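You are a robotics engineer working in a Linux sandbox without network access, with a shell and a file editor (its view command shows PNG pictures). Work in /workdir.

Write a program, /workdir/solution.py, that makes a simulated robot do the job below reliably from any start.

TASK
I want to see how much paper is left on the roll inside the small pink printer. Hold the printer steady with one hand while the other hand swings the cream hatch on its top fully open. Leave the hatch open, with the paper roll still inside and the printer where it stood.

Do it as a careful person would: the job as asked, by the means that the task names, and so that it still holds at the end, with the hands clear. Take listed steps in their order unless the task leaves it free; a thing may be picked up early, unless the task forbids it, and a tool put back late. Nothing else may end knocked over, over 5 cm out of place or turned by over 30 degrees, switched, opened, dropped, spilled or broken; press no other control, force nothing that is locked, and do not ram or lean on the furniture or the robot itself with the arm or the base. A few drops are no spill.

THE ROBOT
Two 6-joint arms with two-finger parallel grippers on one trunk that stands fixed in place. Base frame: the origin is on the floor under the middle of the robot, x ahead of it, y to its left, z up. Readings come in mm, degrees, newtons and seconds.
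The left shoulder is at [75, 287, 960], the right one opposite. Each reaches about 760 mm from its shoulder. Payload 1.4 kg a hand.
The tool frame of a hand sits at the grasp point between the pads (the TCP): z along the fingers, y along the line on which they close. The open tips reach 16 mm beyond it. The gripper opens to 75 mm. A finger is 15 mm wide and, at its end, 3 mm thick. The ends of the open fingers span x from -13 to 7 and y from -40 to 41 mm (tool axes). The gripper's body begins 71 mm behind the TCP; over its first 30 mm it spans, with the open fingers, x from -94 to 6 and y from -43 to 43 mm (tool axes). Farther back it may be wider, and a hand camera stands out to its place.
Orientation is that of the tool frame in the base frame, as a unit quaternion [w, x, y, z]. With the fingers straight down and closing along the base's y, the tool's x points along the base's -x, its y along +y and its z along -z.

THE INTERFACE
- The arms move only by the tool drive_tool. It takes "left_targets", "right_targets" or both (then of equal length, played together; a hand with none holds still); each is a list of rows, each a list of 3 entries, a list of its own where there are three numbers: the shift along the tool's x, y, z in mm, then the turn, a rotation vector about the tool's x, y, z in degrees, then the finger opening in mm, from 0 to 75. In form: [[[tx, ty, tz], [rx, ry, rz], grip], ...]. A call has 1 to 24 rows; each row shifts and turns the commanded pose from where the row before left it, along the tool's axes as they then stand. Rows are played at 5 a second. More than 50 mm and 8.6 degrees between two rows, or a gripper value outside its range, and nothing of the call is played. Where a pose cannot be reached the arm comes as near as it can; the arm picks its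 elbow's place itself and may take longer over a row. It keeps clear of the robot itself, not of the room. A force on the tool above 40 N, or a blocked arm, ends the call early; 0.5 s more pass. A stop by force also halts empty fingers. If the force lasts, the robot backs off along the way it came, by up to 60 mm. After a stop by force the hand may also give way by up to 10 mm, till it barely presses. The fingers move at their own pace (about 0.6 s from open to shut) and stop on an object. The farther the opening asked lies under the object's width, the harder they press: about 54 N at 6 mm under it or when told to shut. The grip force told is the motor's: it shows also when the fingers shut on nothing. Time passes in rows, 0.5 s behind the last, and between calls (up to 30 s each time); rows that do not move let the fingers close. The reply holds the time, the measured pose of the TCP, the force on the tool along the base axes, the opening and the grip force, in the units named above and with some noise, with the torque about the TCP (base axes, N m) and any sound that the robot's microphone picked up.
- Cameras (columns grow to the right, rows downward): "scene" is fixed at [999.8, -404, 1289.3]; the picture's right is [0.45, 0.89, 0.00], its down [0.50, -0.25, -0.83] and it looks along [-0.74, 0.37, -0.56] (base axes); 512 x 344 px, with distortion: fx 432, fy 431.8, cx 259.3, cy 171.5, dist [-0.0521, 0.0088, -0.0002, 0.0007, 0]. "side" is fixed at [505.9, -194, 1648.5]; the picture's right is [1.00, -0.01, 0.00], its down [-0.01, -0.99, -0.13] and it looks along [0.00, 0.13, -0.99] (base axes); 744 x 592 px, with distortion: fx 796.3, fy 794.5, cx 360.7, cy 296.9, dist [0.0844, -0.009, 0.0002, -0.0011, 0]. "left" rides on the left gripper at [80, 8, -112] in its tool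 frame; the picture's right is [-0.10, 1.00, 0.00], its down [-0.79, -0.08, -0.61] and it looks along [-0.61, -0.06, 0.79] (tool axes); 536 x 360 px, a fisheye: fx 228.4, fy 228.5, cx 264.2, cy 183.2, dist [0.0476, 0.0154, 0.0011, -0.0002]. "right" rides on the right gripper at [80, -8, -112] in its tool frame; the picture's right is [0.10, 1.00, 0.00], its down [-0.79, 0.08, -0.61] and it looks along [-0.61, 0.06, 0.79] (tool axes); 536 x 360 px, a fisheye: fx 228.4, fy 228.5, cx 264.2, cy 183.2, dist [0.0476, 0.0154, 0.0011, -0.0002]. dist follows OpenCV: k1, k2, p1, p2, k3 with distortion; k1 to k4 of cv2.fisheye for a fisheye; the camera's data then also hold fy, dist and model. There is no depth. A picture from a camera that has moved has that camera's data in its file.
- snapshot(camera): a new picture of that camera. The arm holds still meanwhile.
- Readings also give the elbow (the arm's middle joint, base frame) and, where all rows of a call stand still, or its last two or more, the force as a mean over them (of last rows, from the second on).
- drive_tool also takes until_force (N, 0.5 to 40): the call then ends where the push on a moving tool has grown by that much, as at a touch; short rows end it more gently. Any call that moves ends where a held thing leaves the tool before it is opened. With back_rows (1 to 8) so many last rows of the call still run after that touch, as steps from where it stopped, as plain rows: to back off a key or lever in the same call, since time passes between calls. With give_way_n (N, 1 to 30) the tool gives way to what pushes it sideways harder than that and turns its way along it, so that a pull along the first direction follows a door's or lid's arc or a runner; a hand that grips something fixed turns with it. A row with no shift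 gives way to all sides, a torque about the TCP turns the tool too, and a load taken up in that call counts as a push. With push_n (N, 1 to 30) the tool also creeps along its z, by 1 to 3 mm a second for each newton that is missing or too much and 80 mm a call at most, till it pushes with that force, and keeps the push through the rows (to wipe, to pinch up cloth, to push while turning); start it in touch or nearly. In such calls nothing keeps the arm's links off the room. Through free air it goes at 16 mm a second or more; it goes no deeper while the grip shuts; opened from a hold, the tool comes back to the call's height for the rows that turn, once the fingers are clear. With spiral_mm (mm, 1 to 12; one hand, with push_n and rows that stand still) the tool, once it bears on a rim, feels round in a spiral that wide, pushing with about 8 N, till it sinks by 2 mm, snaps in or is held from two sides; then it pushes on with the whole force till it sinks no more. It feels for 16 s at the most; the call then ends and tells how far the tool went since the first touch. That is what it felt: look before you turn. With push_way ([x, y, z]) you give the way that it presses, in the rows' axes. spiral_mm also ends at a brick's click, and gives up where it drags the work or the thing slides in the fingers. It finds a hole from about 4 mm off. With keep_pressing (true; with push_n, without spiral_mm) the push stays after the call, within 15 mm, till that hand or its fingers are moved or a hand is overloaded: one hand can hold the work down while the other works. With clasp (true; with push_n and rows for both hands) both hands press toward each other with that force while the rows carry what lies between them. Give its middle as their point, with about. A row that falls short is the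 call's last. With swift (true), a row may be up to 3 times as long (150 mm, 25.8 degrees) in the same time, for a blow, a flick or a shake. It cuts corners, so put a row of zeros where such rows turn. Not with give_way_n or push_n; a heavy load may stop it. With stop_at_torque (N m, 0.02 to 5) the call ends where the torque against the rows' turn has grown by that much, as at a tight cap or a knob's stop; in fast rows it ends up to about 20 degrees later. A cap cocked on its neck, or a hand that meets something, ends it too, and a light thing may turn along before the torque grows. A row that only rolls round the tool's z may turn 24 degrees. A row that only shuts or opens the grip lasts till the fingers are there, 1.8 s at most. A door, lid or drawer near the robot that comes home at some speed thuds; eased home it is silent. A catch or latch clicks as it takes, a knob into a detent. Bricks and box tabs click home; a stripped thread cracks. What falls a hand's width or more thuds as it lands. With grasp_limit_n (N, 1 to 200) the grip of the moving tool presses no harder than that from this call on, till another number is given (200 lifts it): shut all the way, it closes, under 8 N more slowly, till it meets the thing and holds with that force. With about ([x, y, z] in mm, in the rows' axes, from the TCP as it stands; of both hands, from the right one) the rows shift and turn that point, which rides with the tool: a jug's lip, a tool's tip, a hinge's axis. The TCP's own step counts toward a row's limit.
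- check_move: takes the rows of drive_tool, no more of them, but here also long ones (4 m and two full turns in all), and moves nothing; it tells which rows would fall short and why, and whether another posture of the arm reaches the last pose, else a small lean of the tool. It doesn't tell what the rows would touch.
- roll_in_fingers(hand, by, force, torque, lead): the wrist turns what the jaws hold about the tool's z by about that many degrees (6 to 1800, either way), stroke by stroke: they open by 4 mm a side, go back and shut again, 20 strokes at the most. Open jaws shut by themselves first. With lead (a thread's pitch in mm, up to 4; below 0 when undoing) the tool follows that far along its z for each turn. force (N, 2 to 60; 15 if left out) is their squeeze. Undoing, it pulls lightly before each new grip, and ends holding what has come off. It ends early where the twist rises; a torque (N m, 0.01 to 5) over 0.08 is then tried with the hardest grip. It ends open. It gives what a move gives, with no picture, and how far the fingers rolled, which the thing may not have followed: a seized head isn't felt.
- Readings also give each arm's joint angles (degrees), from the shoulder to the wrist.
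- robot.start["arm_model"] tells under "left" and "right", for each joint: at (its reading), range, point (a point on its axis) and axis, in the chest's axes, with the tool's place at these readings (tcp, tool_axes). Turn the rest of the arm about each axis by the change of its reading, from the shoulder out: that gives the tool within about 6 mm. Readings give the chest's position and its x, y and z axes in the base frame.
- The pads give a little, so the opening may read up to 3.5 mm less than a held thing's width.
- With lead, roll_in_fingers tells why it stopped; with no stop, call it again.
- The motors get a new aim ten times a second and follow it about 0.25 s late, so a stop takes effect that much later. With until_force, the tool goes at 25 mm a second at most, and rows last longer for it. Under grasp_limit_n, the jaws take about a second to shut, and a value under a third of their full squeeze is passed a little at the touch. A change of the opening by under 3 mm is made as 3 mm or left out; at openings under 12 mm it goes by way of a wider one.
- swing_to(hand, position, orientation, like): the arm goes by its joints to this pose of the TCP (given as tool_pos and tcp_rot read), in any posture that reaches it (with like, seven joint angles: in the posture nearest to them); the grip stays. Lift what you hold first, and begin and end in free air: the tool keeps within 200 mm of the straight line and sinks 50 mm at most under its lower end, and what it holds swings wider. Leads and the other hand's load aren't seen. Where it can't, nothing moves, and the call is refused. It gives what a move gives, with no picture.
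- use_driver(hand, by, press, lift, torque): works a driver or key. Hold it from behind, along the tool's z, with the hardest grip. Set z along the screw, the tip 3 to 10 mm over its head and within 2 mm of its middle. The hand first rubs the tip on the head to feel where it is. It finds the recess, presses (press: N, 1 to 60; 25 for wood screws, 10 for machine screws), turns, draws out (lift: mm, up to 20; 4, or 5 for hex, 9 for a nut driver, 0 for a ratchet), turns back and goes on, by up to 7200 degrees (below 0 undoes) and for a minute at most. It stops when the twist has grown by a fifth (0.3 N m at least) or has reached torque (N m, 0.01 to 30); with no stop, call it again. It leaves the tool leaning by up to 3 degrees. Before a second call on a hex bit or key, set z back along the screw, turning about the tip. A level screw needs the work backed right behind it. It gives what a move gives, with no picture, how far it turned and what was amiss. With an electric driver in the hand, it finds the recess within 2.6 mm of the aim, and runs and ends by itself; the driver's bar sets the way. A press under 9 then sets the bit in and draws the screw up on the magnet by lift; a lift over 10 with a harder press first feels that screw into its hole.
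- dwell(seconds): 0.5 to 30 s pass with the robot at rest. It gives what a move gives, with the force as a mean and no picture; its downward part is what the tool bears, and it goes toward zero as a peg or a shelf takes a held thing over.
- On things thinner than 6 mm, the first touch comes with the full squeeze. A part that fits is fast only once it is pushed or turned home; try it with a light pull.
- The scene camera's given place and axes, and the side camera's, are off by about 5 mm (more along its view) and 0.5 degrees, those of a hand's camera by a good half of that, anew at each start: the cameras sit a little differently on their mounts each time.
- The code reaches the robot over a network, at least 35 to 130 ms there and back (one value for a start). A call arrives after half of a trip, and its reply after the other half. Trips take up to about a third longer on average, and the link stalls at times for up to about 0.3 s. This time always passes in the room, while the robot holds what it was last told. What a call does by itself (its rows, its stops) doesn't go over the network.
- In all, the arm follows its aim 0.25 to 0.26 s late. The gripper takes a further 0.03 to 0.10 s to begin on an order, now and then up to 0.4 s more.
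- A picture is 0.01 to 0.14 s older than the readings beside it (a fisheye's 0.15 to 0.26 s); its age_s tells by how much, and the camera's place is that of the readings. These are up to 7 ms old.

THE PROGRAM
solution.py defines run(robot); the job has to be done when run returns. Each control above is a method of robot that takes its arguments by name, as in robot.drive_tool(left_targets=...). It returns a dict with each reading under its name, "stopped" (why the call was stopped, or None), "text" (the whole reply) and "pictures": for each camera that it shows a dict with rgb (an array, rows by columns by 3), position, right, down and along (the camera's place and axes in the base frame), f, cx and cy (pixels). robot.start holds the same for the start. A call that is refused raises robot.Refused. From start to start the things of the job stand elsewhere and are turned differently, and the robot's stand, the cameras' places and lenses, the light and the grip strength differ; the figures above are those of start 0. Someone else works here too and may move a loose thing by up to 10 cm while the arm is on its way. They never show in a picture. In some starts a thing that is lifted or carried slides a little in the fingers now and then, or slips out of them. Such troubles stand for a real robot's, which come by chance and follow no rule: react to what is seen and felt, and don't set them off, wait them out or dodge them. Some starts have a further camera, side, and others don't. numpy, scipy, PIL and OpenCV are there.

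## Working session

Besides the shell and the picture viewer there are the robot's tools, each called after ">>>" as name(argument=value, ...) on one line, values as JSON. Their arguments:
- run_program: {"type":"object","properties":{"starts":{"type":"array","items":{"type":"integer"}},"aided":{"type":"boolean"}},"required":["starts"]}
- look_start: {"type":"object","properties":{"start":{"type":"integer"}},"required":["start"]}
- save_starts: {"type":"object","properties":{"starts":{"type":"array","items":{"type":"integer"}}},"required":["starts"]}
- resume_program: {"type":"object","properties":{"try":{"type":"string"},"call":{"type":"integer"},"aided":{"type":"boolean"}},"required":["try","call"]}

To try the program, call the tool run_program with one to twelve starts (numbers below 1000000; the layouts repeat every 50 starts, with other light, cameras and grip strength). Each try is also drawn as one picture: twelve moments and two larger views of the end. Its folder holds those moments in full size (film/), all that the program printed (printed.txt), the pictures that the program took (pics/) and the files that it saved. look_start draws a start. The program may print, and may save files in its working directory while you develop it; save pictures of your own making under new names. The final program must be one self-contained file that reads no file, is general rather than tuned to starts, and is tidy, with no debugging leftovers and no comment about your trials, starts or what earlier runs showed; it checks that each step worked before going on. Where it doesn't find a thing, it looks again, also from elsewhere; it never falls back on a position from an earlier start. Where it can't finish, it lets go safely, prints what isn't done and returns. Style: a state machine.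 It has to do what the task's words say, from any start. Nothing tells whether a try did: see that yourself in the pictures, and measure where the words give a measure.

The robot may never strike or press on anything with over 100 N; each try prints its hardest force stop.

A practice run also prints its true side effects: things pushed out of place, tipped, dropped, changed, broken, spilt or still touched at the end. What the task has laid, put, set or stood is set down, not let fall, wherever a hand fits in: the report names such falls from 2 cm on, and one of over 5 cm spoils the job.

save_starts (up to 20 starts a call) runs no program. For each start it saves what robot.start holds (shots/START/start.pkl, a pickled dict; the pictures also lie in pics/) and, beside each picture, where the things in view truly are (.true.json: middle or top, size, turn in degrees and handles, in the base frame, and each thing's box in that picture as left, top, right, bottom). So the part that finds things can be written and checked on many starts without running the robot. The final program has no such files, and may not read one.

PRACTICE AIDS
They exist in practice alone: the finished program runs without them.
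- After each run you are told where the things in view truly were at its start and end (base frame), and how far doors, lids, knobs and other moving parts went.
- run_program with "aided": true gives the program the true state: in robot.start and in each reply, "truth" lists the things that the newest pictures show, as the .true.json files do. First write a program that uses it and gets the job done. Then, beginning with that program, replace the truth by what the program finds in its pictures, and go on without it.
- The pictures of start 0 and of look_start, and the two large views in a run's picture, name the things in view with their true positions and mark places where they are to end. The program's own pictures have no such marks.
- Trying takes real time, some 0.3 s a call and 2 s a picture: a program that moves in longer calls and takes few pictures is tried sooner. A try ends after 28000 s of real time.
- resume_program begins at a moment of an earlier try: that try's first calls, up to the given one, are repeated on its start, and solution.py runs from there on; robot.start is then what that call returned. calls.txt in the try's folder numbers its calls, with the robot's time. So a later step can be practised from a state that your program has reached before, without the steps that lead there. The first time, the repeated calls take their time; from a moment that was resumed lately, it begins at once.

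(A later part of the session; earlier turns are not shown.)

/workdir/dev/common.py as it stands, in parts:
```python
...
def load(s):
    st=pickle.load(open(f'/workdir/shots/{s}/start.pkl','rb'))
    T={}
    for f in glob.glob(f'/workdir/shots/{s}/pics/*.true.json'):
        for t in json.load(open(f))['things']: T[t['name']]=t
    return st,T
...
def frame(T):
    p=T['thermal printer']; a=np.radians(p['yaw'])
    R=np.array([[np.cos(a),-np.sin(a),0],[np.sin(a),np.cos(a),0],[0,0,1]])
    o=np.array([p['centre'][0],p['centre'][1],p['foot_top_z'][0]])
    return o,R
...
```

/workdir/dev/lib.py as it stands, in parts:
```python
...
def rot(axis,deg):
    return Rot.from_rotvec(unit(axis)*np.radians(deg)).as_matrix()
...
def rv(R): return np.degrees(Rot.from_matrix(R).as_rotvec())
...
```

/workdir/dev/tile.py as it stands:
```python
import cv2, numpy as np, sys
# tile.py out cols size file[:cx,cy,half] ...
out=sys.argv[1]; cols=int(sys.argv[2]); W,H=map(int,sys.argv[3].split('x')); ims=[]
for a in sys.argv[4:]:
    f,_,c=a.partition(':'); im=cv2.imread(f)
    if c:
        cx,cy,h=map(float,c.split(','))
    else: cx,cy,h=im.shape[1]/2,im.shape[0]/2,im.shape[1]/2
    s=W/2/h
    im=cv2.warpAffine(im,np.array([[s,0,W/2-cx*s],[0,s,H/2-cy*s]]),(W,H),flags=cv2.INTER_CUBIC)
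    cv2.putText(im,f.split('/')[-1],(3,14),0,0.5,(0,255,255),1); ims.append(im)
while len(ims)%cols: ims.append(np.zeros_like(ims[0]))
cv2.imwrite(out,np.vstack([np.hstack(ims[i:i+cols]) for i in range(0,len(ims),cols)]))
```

```bash
cd /workdir/dev; cat > t.py <<'E'
from common import *; from lib import *
L=pickle.load(open('../runs/004_start8/log.pkl','rb'))
base=set(L[0][2].keys())
for i,(tag,cmd,r) in enumerate(L):
    if 'clock' in r and i in (14,16,18,19): print(i+1,{k:r[k] for k in r if k not in base}, r['right_joint angles'], r['left_joint angles'], r['right_tool_pos'], r['left_tool_pos'])
print([t for t in pickle.load(open('../runs/004_start24/log.pkl','rb'))[-1][2]['truth'] if 'roll' in t['name']])
E
python3 t.py; python3 tile.py t.png 4 480x322 ../runs/004_start24/pics/0[0-9][1-9]_*t.png ../runs/004_start8/pics/00[2468]_*t.png ../runs/004_start8/pics/02[1-9]_*t.png
```

```text
15 {} [41.7, 50.8, 0.0, 55.5, 73.8, 79.5, -92.9] [29.8, 13.2, 0.0, 91.0, 75.6, 89.5, 29.6] [425.8, 8.8, 870.0] [304.6, 133.2, 974.9]
17 {'right hand out of reach, approached as far as the arm can': 'row 1 (row 1: the arm would meet the other arm; short by 5.0 mm and 8.0 degrees)'} [41.7, 50.9, 0.0, 55.4, 74.0, 79.5, -92.9] [29.8, 13.2, 0.0, 91.0, 75.6, 89.5, 29.6] [425.4, 8.3, 870.0] [304.6, 133.2, 974.9]
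19 {} [14.2, 32.7, 0.0, 65.4, 83.1, 89.8, -25.4] [29.8, 13.2, 0.0, 91.0, 75.6, 89.5, 29.6] [422.0, -227.3, 967.8] [304.7, 133.2, 974.9]
20 {'left hand out of reach, approached as far as the arm can': 'row 17 (row 17: the arm would meet the other arm; short by 4.0 mm and 2.0 degrees)', "left joints allow a turn about the tool's z of": [30.0, 0.0]} [14.2, 32.7, 0.0, 65.4, 83.1, 89.8, -25.4] [44.0, 51.4, 0.0, 52.1, 75.8, 80.8, -83.8] [422.0, -227.2, 967.8] [414.6, -19.5, 880.8]
[{'name': 'paper roll', 'centre': [537.0, 39.0, 779.0], 'size': [56.0, 34.0, 34.0], 'yaw': -81.0, 'tilt': 11, 'foot_top_z': [759.0, 799.0]}]
```

View /workdir/dev/t.png

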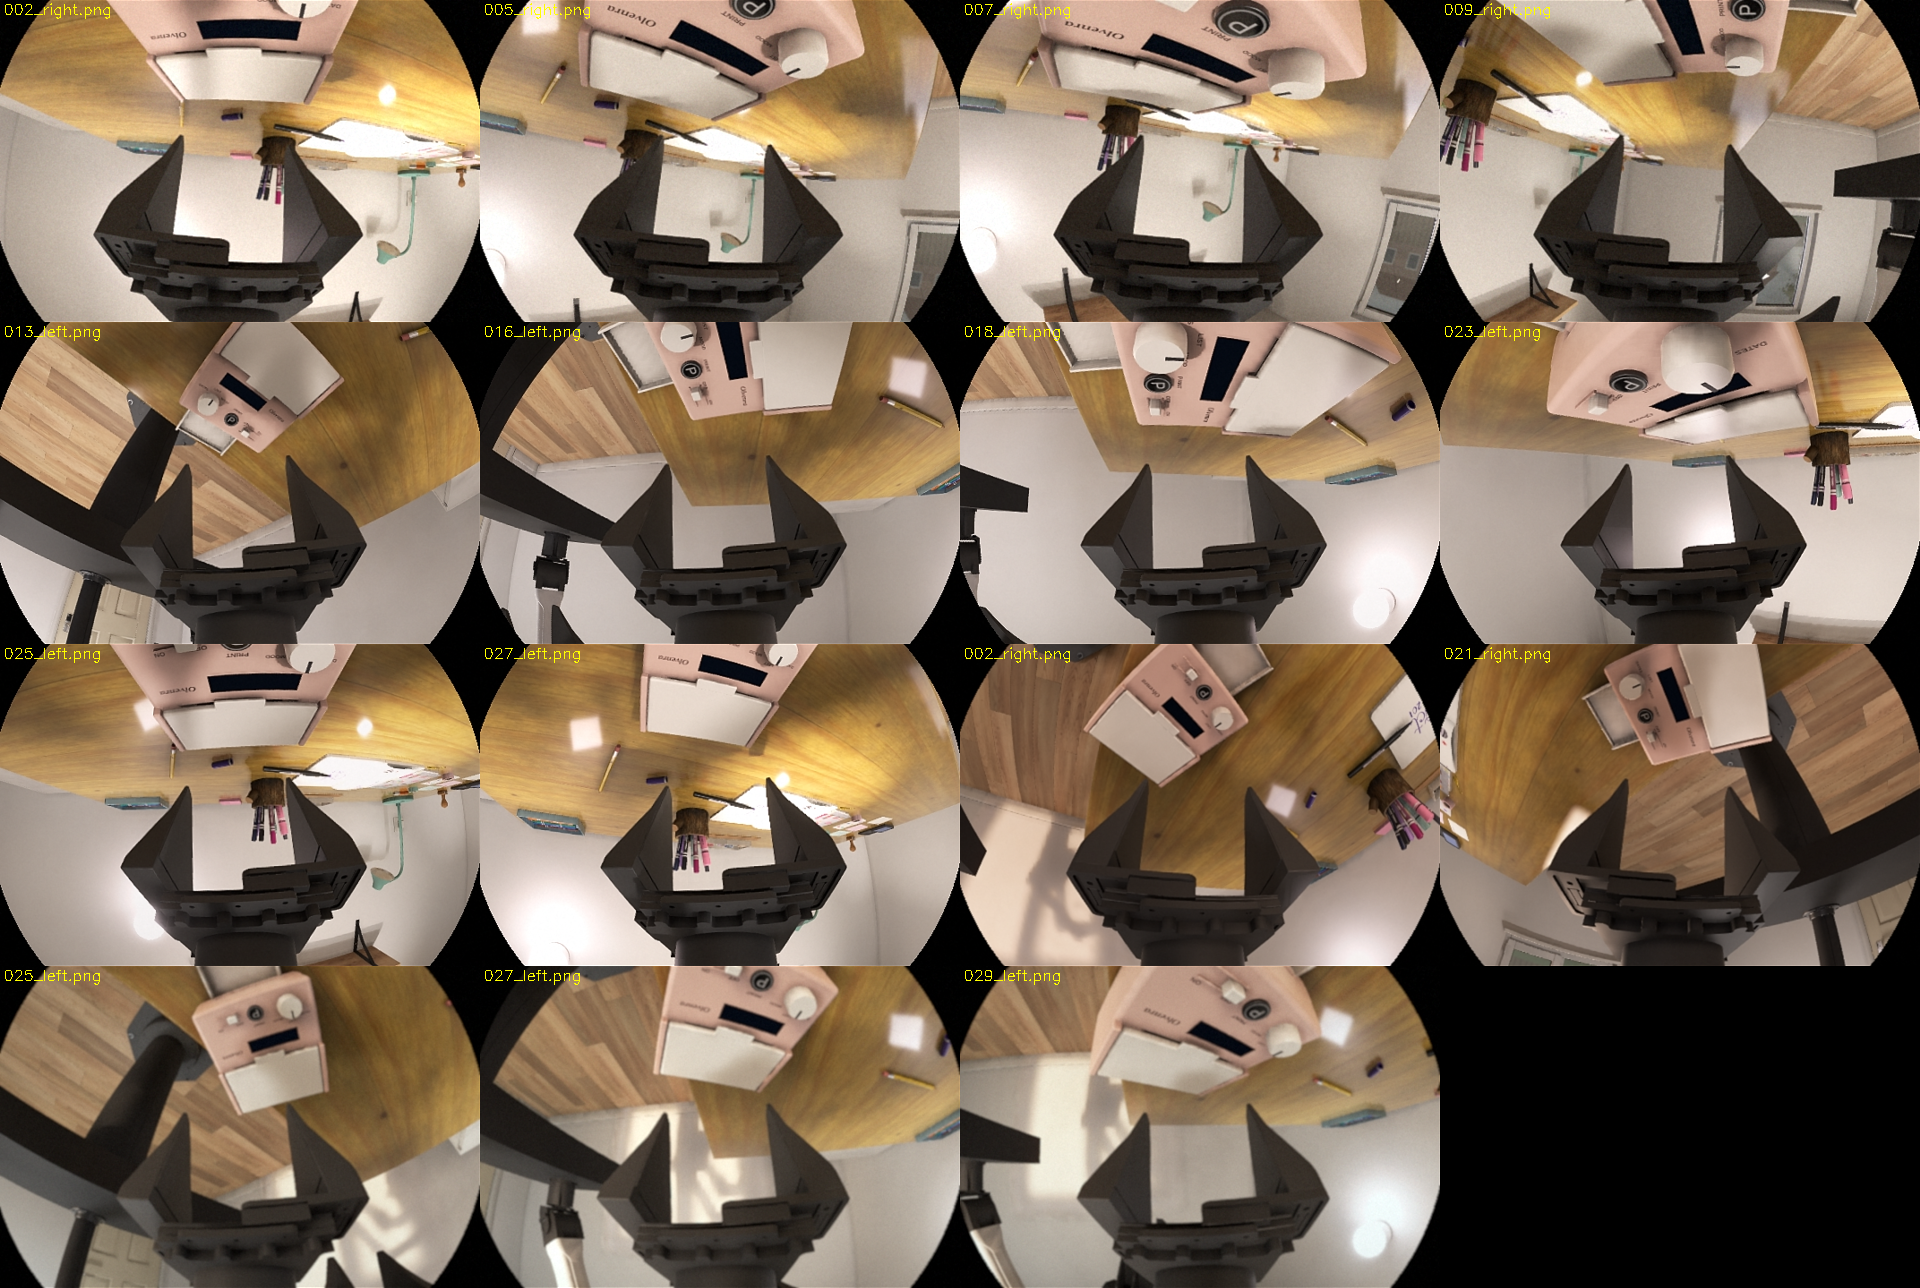

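```bash
cd /workdir/runs/004_start24/pics; python3 /workdir/dev/tile.py /workdir/dev/t.png 2 900x420 007_right.png:230,85,150 023_left.png:330,90,110 025_left.png:270,70,130 018_left.png:340,70,130
```

```text
(no output)
```

View /workdir/dev/t.png

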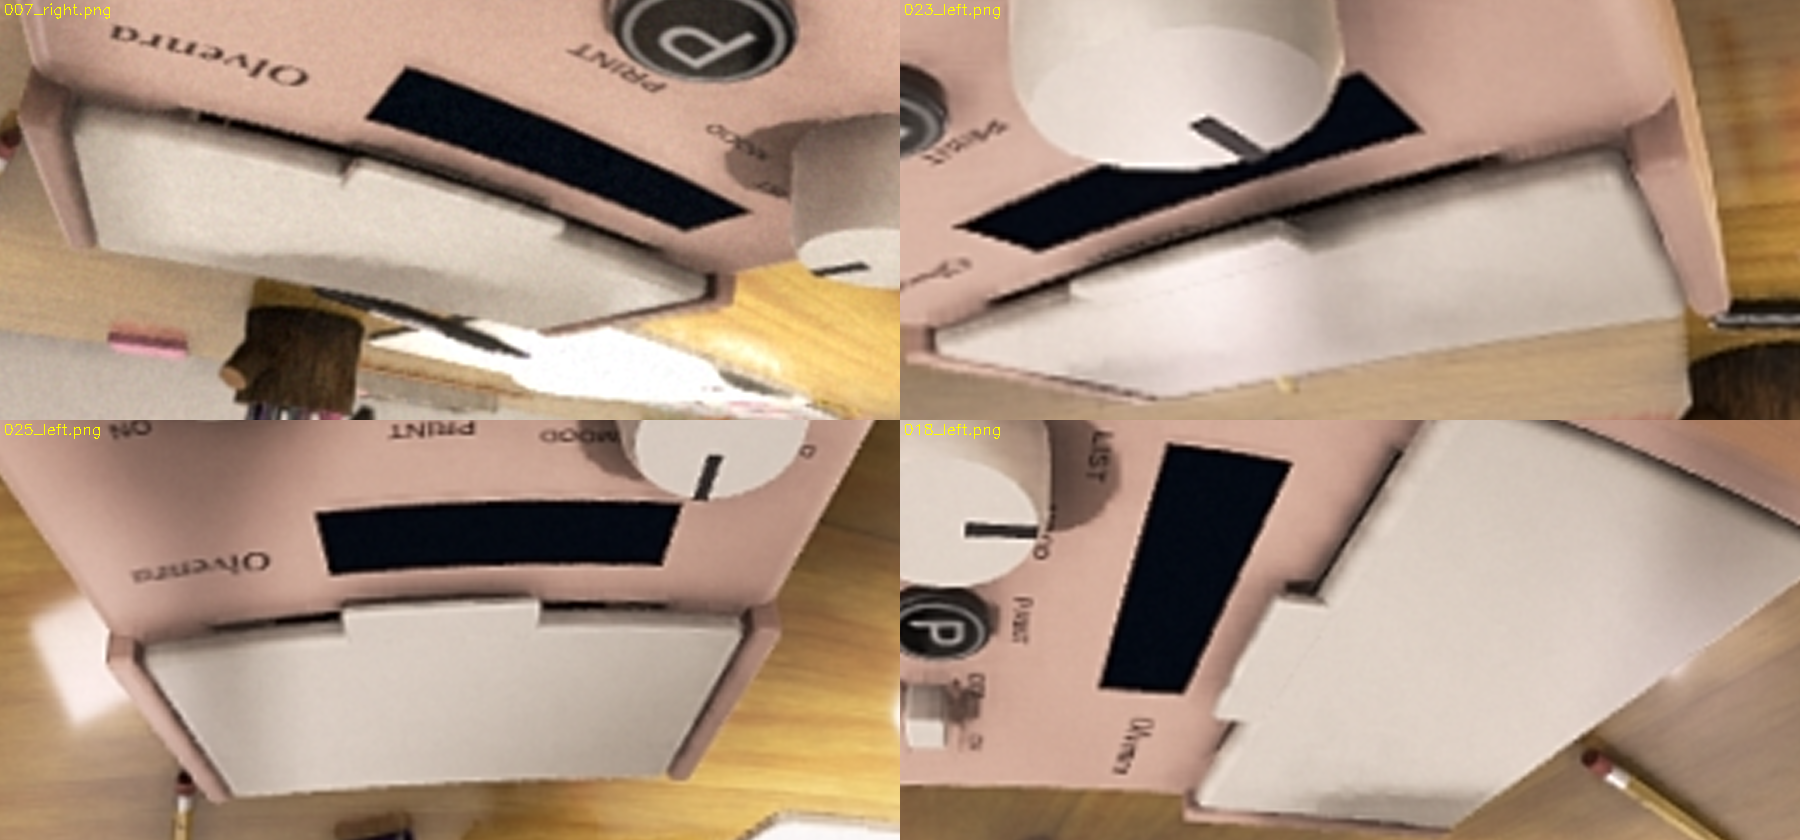

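```bash
cd /workdir/dev; cat > vis0.py <<'E'
from scipy import ndimage
class View:
    def __init__(s,pic):
        s.rgb=np.asarray(pic['rgb']); s.pos=np.array(pic['position'],float)
        s.R=Rot.from_matrix(np.column_stack([pic['right'],pic['down'],pic['along']])).as_matrix()
        s.f=np.array([pic['f'],pic.get('fy',pic['f'])]); s.c=np.array([pic['cx'],pic['cy']])
        s.fish=pic.get('model')=='fisheye'; d=pic.get('dist'); s.dist=np.zeros(5) if d is None else np.array(d,float)
        im=cv2.GaussianBlur(s.rgb.astype(np.float32),(0,0),0.7); s.im=im
    def pix(s,P):
        x,y,z=P[...,0],P[...,1],P[...,2]; d=s.dist
        if s.fish:
            r=np.hypot(x,y); th=np.arctan2(r,z); t=th*th
            k=th*(1+t*(d[0]+t*(d[1]+t*(d[2]+t*d[3]))))/np.maximum(r,1e-9); u=x*k; v=y*k
        else:
            z=np.maximum(z,1e-3); a=np.clip(x/z,-2,2);b=np.clip(y/z,-2,2);t=a*a+b*b
            k=1+t*(d[0]+t*(d[1]+t*d[4]))
            u=a*k+2*d[2]*a*b+d[3]*(t+2*a*a); v=b*k+d[2]*(t+2*b*b)+2*d[3]*a*b
        return np.stack([u,v],-1)*s.f+s.c
    def sample(s,uv):
        uv=uv.astype(np.float32)
        return cv2.remap(s.im,uv[...,0],uv[...,1],cv2.INTER_LINEAR,borderMode=cv2.BORDER_REPLICATE)
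    def inside(s,uv,m=2):
        h,w=s.rgb.shape[:2]
        ok=(uv[...,0]>m)&(uv[...,0]<w-1-m)&(uv[...,1]>m)&(uv[...,1]<h-1-m)
        if s.fish: ok&=np.linalg.norm(uv-s.c,axis=-1)<0.48*w
        return ok
PINK,CREAM,BLACK,WOOD=range(4)
COL=np.array([[220,175,165],[225,218,210],[15,15,20],[140,108,50]],float)
class Prism:
    def __init__(s,outline,z0,z1,mat,rad=0.,name=''):
        o=np.array(outline,float); n=len(o); s.mat=mat; s.rad=rad; s.name=name
        lo=np.c_[o,np.full(n,z0)]; hi=np.c_[o,np.full(n,z1)]; nx=np.roll(np.arange(n),-1)
        e=o[nx]-o; N=np.c_[e[:,1],-e[:,0],np.zeros(n)]; N/=np.linalg.norm(N,axis=1)[:,None]
        s.N=np.vstack([N,[0,0,1],[0,0,-1]]); s.d=np.r_[(N*lo).sum(1),z1,-z0]
        s.A=np.vstack([hi,lo,lo[nx]]); s.B=np.vstack([hi[nx],lo[nx],hi[nx]])
        i=np.arange(n); s.F=np.vstack([np.c_[i,0*i+n],np.c_[i,0*i+n+1],np.c_[i,nx]])
        s.mid=np.vstack([lo,hi]).mean(0)
    def hit(s,eye,D,grow=0.):
        den=D@s.N.T; num=s.d+s.rad+grow-s.N@eye
        t=num/np.where(abs(den)<1e-9,1e-9,den)
        tin=np.where(den<0,t,-np.inf).max(1); tout=np.where(den>=0,t,np.inf).min(1)
        return np.where((tin<tout)&(tin>0),tin,np.inf)
    def rim_ids(s,eye,step):
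        front=s.N@eye>s.d+s.rad; E=[];U=[]
        for k in np.flatnonzero(front[s.F[:,0]]!=front[s.F[:,1]]):
            L=np.linalg.norm(s.B[k]-s.A[k]); n=int(round(L/step))
            if L>1.5: n=max(n,1)
            E+=[k]*n; U+=list((np.arange(n)+.5)/max(n,1))
        return np.array(E,int),np.array(U)
    def rim(s,eye,E,U):
        T=s.B[E]-s.A[E]; P=s.A[E]+U[:,None]*T
        O=np.cross(T,P-eye); O/=np.linalg.norm(O,axis=1)[:,None]; O*=np.sign(((P-s.mid)*O).sum(1))[:,None]
        return P+s.rad*O,O
def box(x0,x1,y0,y1,z0,z1,mat,r=0.,name=''):
    return Prism([[x0+r,y0+r],[x1-r,y0+r],[x1-r,y1-r],[x0+r,y1-r]],z0+r,z1-r,mat,r,name)
def cyl(x,y,r,z0,z1,mat,name=''):
    a=np.arange(16)*np.pi/8; r=r/np.cos(np.pi/16)
    return Prism(np.c_[x+r*np.cos(a),y+r*np.sin(a)],z0,z1,mat,0.,name)
G0=dict(bw=52,by0=-32,by1=86,bz0=1,hd=50,br=3,lw=46,ly0=30,ly1=85,lz0=53,lz1=57,tw=14,ty=24,tz=55,dx0=-30.5,dx1=15,dy0=7.5,dy1=20,dz=50.3,
        kx=0,ky=-15,kr=7,kz=54,ax=-28,ay=-13,ar=10,az=63,rw=47.5,ry0=29,rz=56,yw=36,yy=-86,yz=12,yz0=1)
def model(g):
    g=type('G',(),g)
    return [box(-g.bw,g.bw,g.by0,g.by1,g.bz0,g.hd,PINK,g.br,'body'),box(-g.lw,g.lw,g.ly0,g.ly1,g.lz0,g.lz1,CREAM,0.8,'lid'),
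      box(-g.tw,g.tw,g.ty,g.ly0+2,g.tz,g.lz1,CREAM,0.4,'tab'),box(g.dx0,g.dx1,g.dy0,g.dy1,g.dz-0.1,g.dz,BLACK,0,'disp'),
      cyl(g.kx,g.ky,g.kr,g.hd,g.kz,BLACK,'key'),cyl(g.ax,g.ay,g.ar,g.hd+1,g.az,CREAM,'dial'),
      box(g.rw,g.bw,g.ry0,g.by1,40,g.rz,PINK,1,'rail'),box(-g.bw,-g.rw,g.ry0,g.by1,40,g.rz,PINK,1,'rail'),
      box(-g.yw,g.yw,g.yy,g.by0+3,g.yz0,g.yz,CREAM,0.5,'tray'),box(15,23,-20.5,-13.5,g.hd,58,CREAM,0.5,'switch')]
def cast(parts,eye,D,skip=None):
    t=np.array([p.hit(eye,D) if i!=skip else np.full(len(D),np.inf) for i,p in enumerate(parts)])
    return np.where(np.isfinite(t.min(0)),t.argmin(0),-1),t.min(0)
def outline(parts,eye,step=3):
    out=[]; mats=np.array([p.mat for p in parts]+[WOOD])
    for i,p in enumerate(parts):
        if p.name=='switch': continue
        E,U=p.rim_ids(eye,step)
        if not len(E): continue
        P,O=p.rim(eye,E,U); ok=np.ones(len(P),bool); L=np.linalg.norm(P-eye,axis=1)
        j,t=cast(parts,eye,P-0.8*O-eye,i); ok&=(t>1-3/L)&((t>p.hit(eye,P-0.8*O-eye)-0.3/L)|(mats[j]==p.mat))
        j,t=cast(parts,eye,P+0.6*O-eye,i); ok&=(t>1-3/L)
        j2,_=cast(parts,eye,P+2.5*O-eye,i)
        ok&=(mats[j]!=p.mat)&(mats[j]==mats[j2])
        out.append((P[ok],O[ok],np.full(ok.sum(),p.mat),mats[j][ok],np.full(ok.sum(),i),E[ok],U[ok]))
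    return [np.concatenate(x) for x in zip(*out)]
def find_edges(v,R,t,P,O,mi,mo,reach):
    uv=v.pix(P@R.T+t); Tn=np.cross(O,P+R.T@t); Tn/=np.linalg.norm(Tn,axis=1)[:,None]
    tg=v.pix((P+0.1*Tn)@R.T+t)-uv; tg/=np.linalg.norm(tg,axis=1)[:,None]
    n=np.c_[tg[:,1],-tg[:,0]]; n*=np.sign(((v.pix((P+0.1*O)@R.T+t)-uv)*n).sum(1))[:,None]
    k=np.arange(-reach-2,reach+2.01,0.5)
    g=uv[:,None]+k[None,:,None]*n[:,None]
    c=(v.sample(g)+v.sample(g+tg[:,None])+v.sample(g-tg[:,None]))/3
    lum=c.mean(2); ref=np.percentile(lum,80,axis=1)[:,None]+10
    dark=(mi==BLACK)|(mo==BLACK); wood=mo==WOOD
    f=np.where(dark[:,None],lum/ref*np.where(mi==BLACK,1,-1)[:,None]*0.5,
       np.where(wood[:,None],(0.55*c[...,1]-c[...,2])/ref,
          (c[...,0]-1.3*c[...,1])/ref*np.where(mi==CREAM,1,-1)[:,None]))
    d=f[:,4:]-f[:,:-4]; kk=k[2:-2]
    j=(d*(1-0.3*(kk/(reach+1))**2))[:,1:-1].argmax(1)+1; i=np.arange(len(j))
    a,b,cc=d[i,j-1],d[i,j],d[i,j+1]
    off=kk[j]+0.5*np.clip(0.5*(a-cc)/np.minimum(a-2*b+cc,-1e-6),-1,1)
    vis=v.inside(uv,3)&(dark|(np.minimum(lum[i,j],lum[i,j+4])>0.3*ref[:,0]))
    return uv+off[:,None]*n,n,vis&(b>0.05)&(abs(off)<reach+0.4),vis
def refine(v,parts,R,t,reaches=(10,6,4,2,2),prior=(6.,30.)):
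    R0,t0=R,t; c=np.array([0,25,53.])
    for reach in reaches:
        P,O,mi,mo,pi,E,U=outline(parts,-R.T@t)
        q,n,ok,vis=find_edges(v,R,t,P,O,mi,mo,reach)
        w0=ok*np.where(mi==BLACK,1.,0.5)
        for it in range(6):
            X=P@R.T+t; uv=v.pix(X); r=((q-uv)*n).sum(1)
            g=np.stack([((v.pix(X+e*0.05)-uv)*n).sum(1)/0.05 for e in np.eye(3)],1)
            piv=R@c+t; J=np.c_[np.cross(X-piv,g)*np.pi/180,g]
            sg=max(0.5,reach*0.4*0.75**it); w=w0/(1+(r/sg)**2)**2/sg**2
            Wp=np.diag([prior[0]**-2]*3+[prior[1]**-2]*3); e=np.r_[rv(R0@R.T),R0@c+t0-piv]
            x=np.linalg.solve(J.T@(J*w[:,None])+Wp*10,J.T@(w*r)+10*Wp@e)
            R=Rot.from_rotvec(np.radians(x[:3])).as_matrix()@R; t=piv+x[3:]-R@c
    r=((q-v.pix(P@R.T+t))*n).sum(1)
    return R,t,dict(P=P,q=q,n=n,ok=ok,vis=vis,r=r,pi=pi,E=E,U=U,mi=mi,mo=mo)
def feats(c):
    l=np.log(c+12.); return np.stack([l.mean(-1)*0.35,l[...,2]-l[...,1],1.5*(l[...,0]-l[...,1])],-1).astype(np.float32)
def coarse(v,parts,centre,span,yaws,res=2.5):
    g=np.arange(-span-75,span+75+.1,res); X,Y=np.meshgrid(centre[0]+g,centre[1]+g)
    uv=v.pix((np.stack([X,Y,0*X+centre[2]],-1)-v.pos)@v.R); c=v.sample(uv); c[~v.inside(uv)]=COL[WOOD]
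    F=feats(c); tg=np.arange(-75,75.1,res); TX,TY=np.meshgrid(tg,tg); best=(-1,)
    mats=np.array([p.mat for p in parts]+[WOOD]); eye=np.array([0,27,1e5])
    for yaw in yaws:
        Q=np.stack([TX,TY,0*TX],-1).reshape(-1,3)@rot([0,0,1],yaw)+[0,27,52]
        j,_=cast(parts,eye,Q-eye); M=((abs(Q[:,0])<51)&(abs(Q[:,1]-27)<58)).reshape(TX.shape).astype(np.float32)
        T=feats(cv2.GaussianBlur(COL[mats[j]].reshape(TX.shape+(3,)),(0,0),0.6))
        T=(T-(T*M[...,None]).sum((0,1))/M.sum())*M[...,None]; T/=np.linalg.norm(T)
        num=cv2.matchTemplate(F,T,cv2.TM_CCORR)
        var=cv2.matchTemplate((F*F).sum(2),M,cv2.TM_CCORR)-sum(cv2.matchTemplate(F[...,k].copy(),M,cv2.TM_CCORR)**2 for k in range(3))/M.sum()
        sc=num/np.sqrt(np.maximum(var,0)+0.003*M.sum()); _,m,_,l=cv2.minMaxLoc(sc)
        if m>best[0]: best=(m,np.array([centre[0]-span+l[0]*res,centre[1]-span+l[1]*res,centre[2]])-rot([0,0,1],yaw)@[0,27,52],yaw)
    return best
def draw(v,R,t,info,half=None,size=600):
    uv=v.pix(info['P']@R.T+t); k=v.inside(uv); c=(uv[k].max(0)+uv[k].min(0))/2; h=half or (uv[k].max(0)-uv[k].min(0)).max()/2+8; s=size/2/h
    im=cv2.warpAffine(v.rgb,np.array([[s,0,size/2-c[0]*s],[0,s,size/2-c[1]*s]]),(size,size),flags=cv2.INTER_CUBIC)[...,::-1].copy()
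    for p,ok,r in zip(uv,info['ok'],info['r']):
        cv2.circle(im,tuple(np.round(((p-c)*s+size/2)*4).astype(int).tolist()),5,(0,200,0) if ok and abs(r)<0.7 else (0,0,255) if ok else (255,0,0),-1,cv2.LINE_AA,2)
    return im
E
cat > fit0.py <<'E'
from common import *
exec(open('lib.py').read()); exec(open('vis0.py').read())
parts=model(G0); data=[]; ims=[]
for run in ('003_start0','004_start24','004_start8'):
    L=pickle.load(open(f'../runs/{run}/log.pkl','rb')); st,T=load(int(run.split('start')[1])); o,Pm=frame(T); yaw=T['thermal printer']['yaw']
    for i,(tag,cmd,r) in enumerate(L):
        for h in ('left','right'):
            if h in r['pictures'] and i<40:
                v=View(r['pictures'][h])
                if v.pos[2]<835: continue
                m,oo,yy=coarse(v,parts,o+Pm@[0,27,52],40,yaw+np.arange(-9,10,3))
                R=v.R.T@rot([0,0,1],yy); t=v.R.T@(oo-v.pos)
                R,t,info=refine(v,parts,R,t,(14,10,8,6,4,3,2))
                good=(info['ok']&(abs(info['r'])<1)).sum()/info['vis'].sum()
                Rw=v.R@R; 
                print(run,i,h,f'{m:.2f} good {good:.2f}',rv(Rw@Pm.T),v.R@(R@[0,25,53]+t)+v.pos-(o+Pm@[0,25,53]))
                data.append((r['pictures'][h],R,t,good)); ims.append(draw(v,R,t,info,size=400))
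pickle.dump(data,open('fit0.pkl','wb'))
ims=ims[:20]
cv2.imwrite('t.png',np.vstack([np.hstack(ims[i:i+5]) for i in range(0,len(ims),5)]))
E
time python3 fit0.py
```

```text
003_start0 1 left 0.63 good 0.72 [-0.33 -0.03  0.79] [ 8.5  -2.9  10.51]
003_start0 3 right 0.83 good 0.84 [-0.71 -0.29  2.03] [1.14 1.46 7.92]
003_start0 6 right 0.60 good 0.60 [-1.41 -0.27  2.45] [-1.43  2.8  10.44]
004_start24 1 right 0.52 good 0.70 [ 0.79  2.91 -1.88] [ 1.74 -2.05  3.25]
004_start24 3 right 0.58 good 0.57 [ 0.36  3.96 -1.93] [-0.18 -3.31  3.13]
004_start24 5 right 0.59 good 0.48 [ 1.23  2.02 -0.74] [ 0.35 -2.52  2.87]
004_start24 7 right 0.47 good 0.54 [1.21 3.39 0.17] [-0.95 -4.8  -0.17]
004_start24 10 left 0.61 good 0.79 [-0.78  0.3  -3.37] [ -0.53 -17.23  -7.91]
004_start24 12 left 0.49 good 0.60 [-1.45 -0.92 -3.1 ] [ 10.52 -17.64  -3.8 ]
004_start24 14 left 0.66 good 0.58 [-0.56 -1.78 -2.78] [ 14.61 -16.54   0.68]
004_start24 16 left 0.67 good 0.67 [ 1.29  0.27 -2.42] [18.09 -7.14  1.19]
004_start24 18 left 0.56 good 0.64 [ 1.91 -0.22 -2.17] [17.9  -7.13  4.46]
004_start24 20 left 0.56 good 0.62 [ 1.4   1.8  -2.28] [15.57  3.8   0.06]
004_start24 22 left 0.56 good 0.87 [ 0.38  2.31 -2.5 ] [12.21  9.55 -4.21]
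004_start8 1 right 0.83 good 0.72 [-0.83  2.82  3.3 ] [ -5.15 -12.6   -0.81]
004_start8 3 right 0.55 good 0.56 [-2.37  3.04  3.28] [  3.21 -14.85   0.4 ]
004_start8 5 right 0.49 good 0.61 [-3.08  3.42  1.89] [ 10.86 -12.82  -2.46]
004_start8 7 right 0.37 good 0.62 [-1.45  1.64  3.29] [15.06 -9.25 -3.77]
004_start8 9 right 0.27 good 0.53 [-1.98  1.31  3.63] [17.13 -7.59 -4.91]
004_start8 11 right 0.34 good 0.65 [-1.19  1.33  1.88] [12.47 -3.13 -3.18]
004_start8 13 right 0.24 good 0.62 [-0.44  1.9   2.51] [ 7.58 -1.65 -1.82]
004_start8 15 right 0.70 good 0.82 [0.47 2.83 2.75] [ 2.06 -3.58 -3.1 ]
004_start8 17 right 0.71 good 0.81 [0.5  2.87 2.69] [ 2.17 -3.57 -3.01]
004_start8 20 left 0.82 good 0.91 [ 1.28 -0.8   0.21] [-5.94 -6.8   2.47]
004_start8 22 left 0.71 good 0.75 [ 1.21 -0.7   0.64] [-1.88 -8.11  5.43]
004_start8 24 left 0.74 good 0.59 [ 0.78 -0.26  0.45] [ 0.31 -9.12  7.  ]
004_start8 26 left 0.74 good 0.51 [-1.76  0.7   0.39] [  3.47 -10.89   6.4 ]
004_start8 28 left 0.70 good 0.48 [-1.85 -0.49  0.54] [  5.29 -12.06   6.23]
004_start8 30 left 0.52 good 0.45 [-2.77 -1.    1.27] [ 9.71 -5.41  4.82]
004_start8 32 left 0.39 good 0.61 [-1.77 -0.59  0.22] [ 9.43 -1.41  2.12]
004_start8 34 left 0.42 good 0.70 [-1.21  0.19  0.88] [4.98 2.27 3.21]
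real	0m5.622s
user	0m5.521s
sys	0m0.237s
```

View /workdir/dev/t.png

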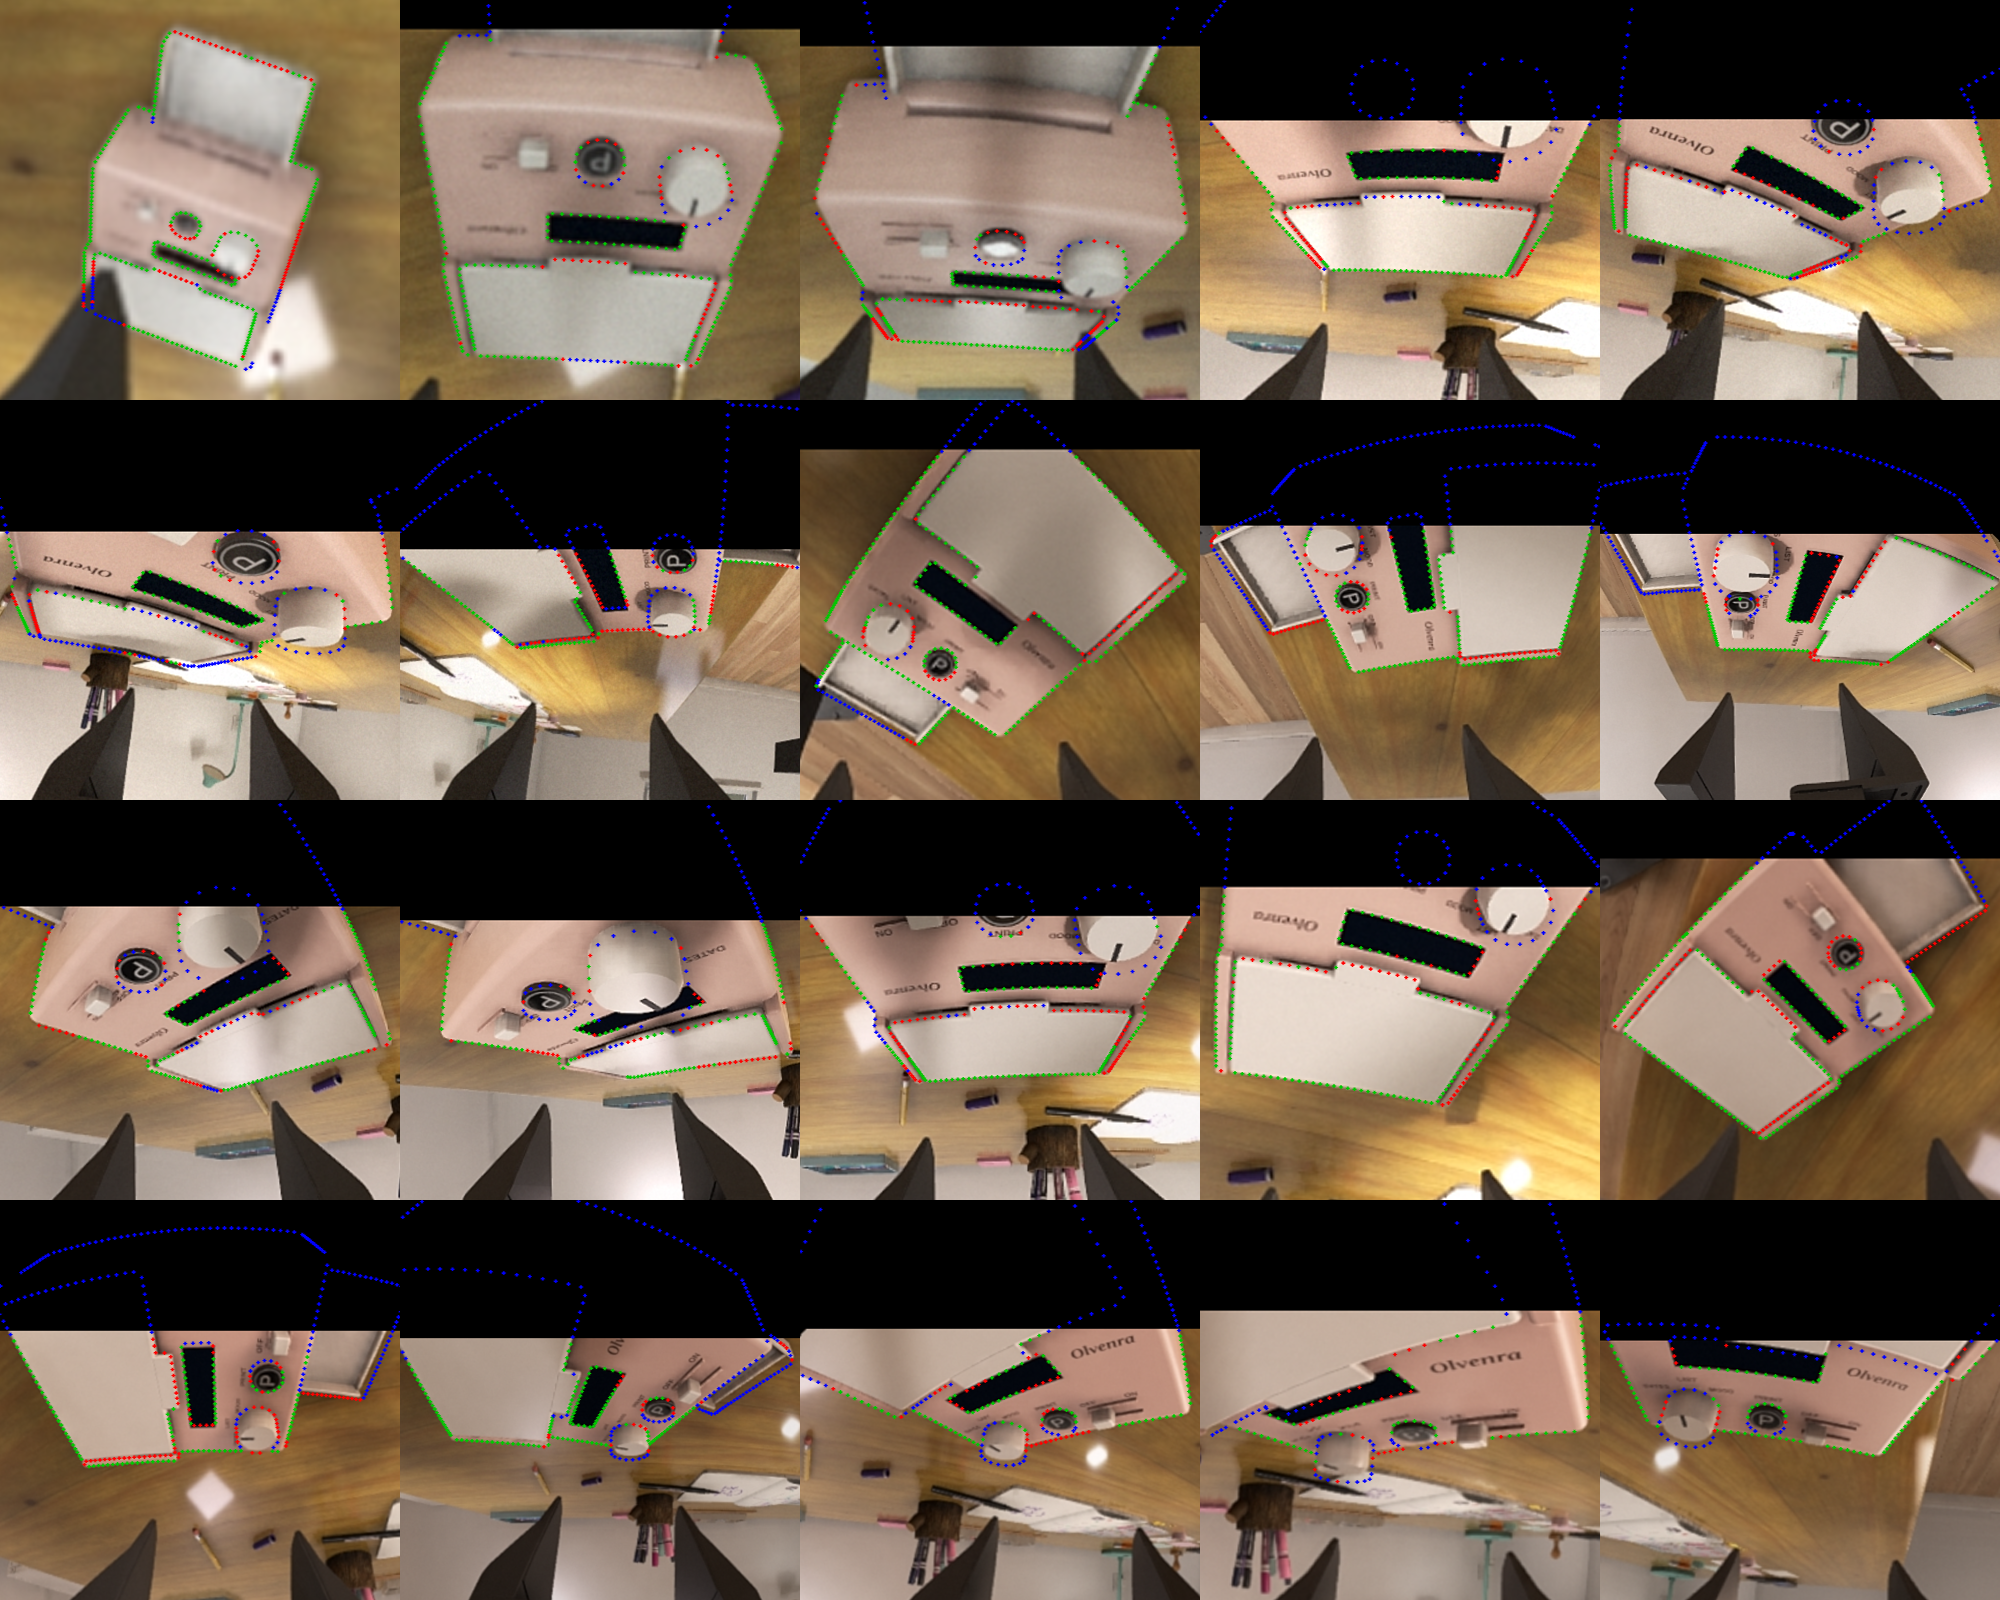

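```bash
cd /workdir/dev; cat > fit1.py <<'E'
from common import *
exec(open('lib.py').read()); exec(open('vis0.py').read())
data=[[View(p),R,t] for p,R,t,g in pickle.load(open('fit0.pkl','rb'))]
G=dict(G0); parts=model(G)
for s in [0,1,2,3,8,9,10,11,13,15,21,22,7,12]:
    st,T=load(s); o,Pm=frame(T)
    for n in ('side','scene'):
        v=View(st['pictures'][n]); m,oo,yy=coarse(v,parts,o+Pm@[0,27,52],20,[T['thermal printer']['yaw']])
        R,t,info=refine(v,parts,v.R.T@Pm,v.R.T@(oo-v.pos),(3,2,2),(0.5,10)); data.append([v,R,t])
free=[k for k in G if k not in ('bw','kx','ky','lz1','ax','ay')]
for outer,reach in enumerate((6,5,4,4,3,3,2,2,2)):
    parts=model(G); pert=[model({**G,k:G[k]+0.02}) for k in free]
    H=np.eye(len(free))*0.3; gvec=np.zeros(len(free)); tot=[]
    for d in data:
        v,R,t=d; rr=reach if v.fish else 2
        R,t,I=refine(v,parts,R,t,(rr,rr),(6,30) if v.fish else (0.3,10)); d[1],d[2]=R,t; eye=-R.T@t
        def pts(ps):
            P=np.zeros_like(I['P'])
            for i in set(I['pi']):
                k=I['pi']==i; P[k]=ps[i].rim(eye,I['E'][k],I['U'][k])[0]
            return P
        X=I['P']@R.T+t; uv=v.pix(X); n=I['n']; r=I['r']
        Jg=np.stack([((v.pix(pts(ps)@R.T+t)-uv)*n).sum(1)/0.02 for ps in pert],1)
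        g=np.stack([((v.pix(X+e*0.05)-uv)*n).sum(1)/0.05 for e in np.eye(3)],1); Jp=np.c_[np.cross(X-t,g)*np.pi/180,g]
        w=I['ok']/(1+(r/max(0.6,rr*0.4))**2)**2
        A=Jp.T@(Jp*w[:,None])+np.diag([0.01 if v.fish else 100]*3+[1e-3]*3); B=Jg.T@(Jp*w[:,None]); Ai=np.linalg.inv(A)
        H+=Jg.T@(Jg*w[:,None])-B@Ai@B.T; gvec+=Jg.T@(w*r)-B@Ai@(Jp.T@(w*r)); tot.append((I['ok']&(abs(r)<0.7)).sum()/I['vis'].sum())
        if len(d)==3: d.append(I)
        d[3]=I
    x=np.linalg.solve(H,gvec)
    for k,dx in zip(free,x): G[k]+=dx
    print(outer,np.mean(tot[:31]),np.mean(tot[31:]))
print({k:round(float(x),1) for k,x in G.items()})
ims=[draw(*data[i],size=500) for i in (1,2,4,7,9,11,12,16,23,26,33,34)]
cv2.imwrite('t.png',np.vstack([np.hstack(ims[i:i+4]) for i in range(0,len(ims),4)]))
E
time python3 fit1.py
```

```text
0 0.5901503117830501 0.7480883973554907Traceback (most recent call last):
  File "/workdir/dev/fit1.py", line 15, in <module>
    v,R,t=d; rr=reach if v.fish else 2
    ^^^^^
ValueError: too many values to unpack (expected 3)

real	0m5.211s
user	0m4.975s
sys	0m0.303s
```

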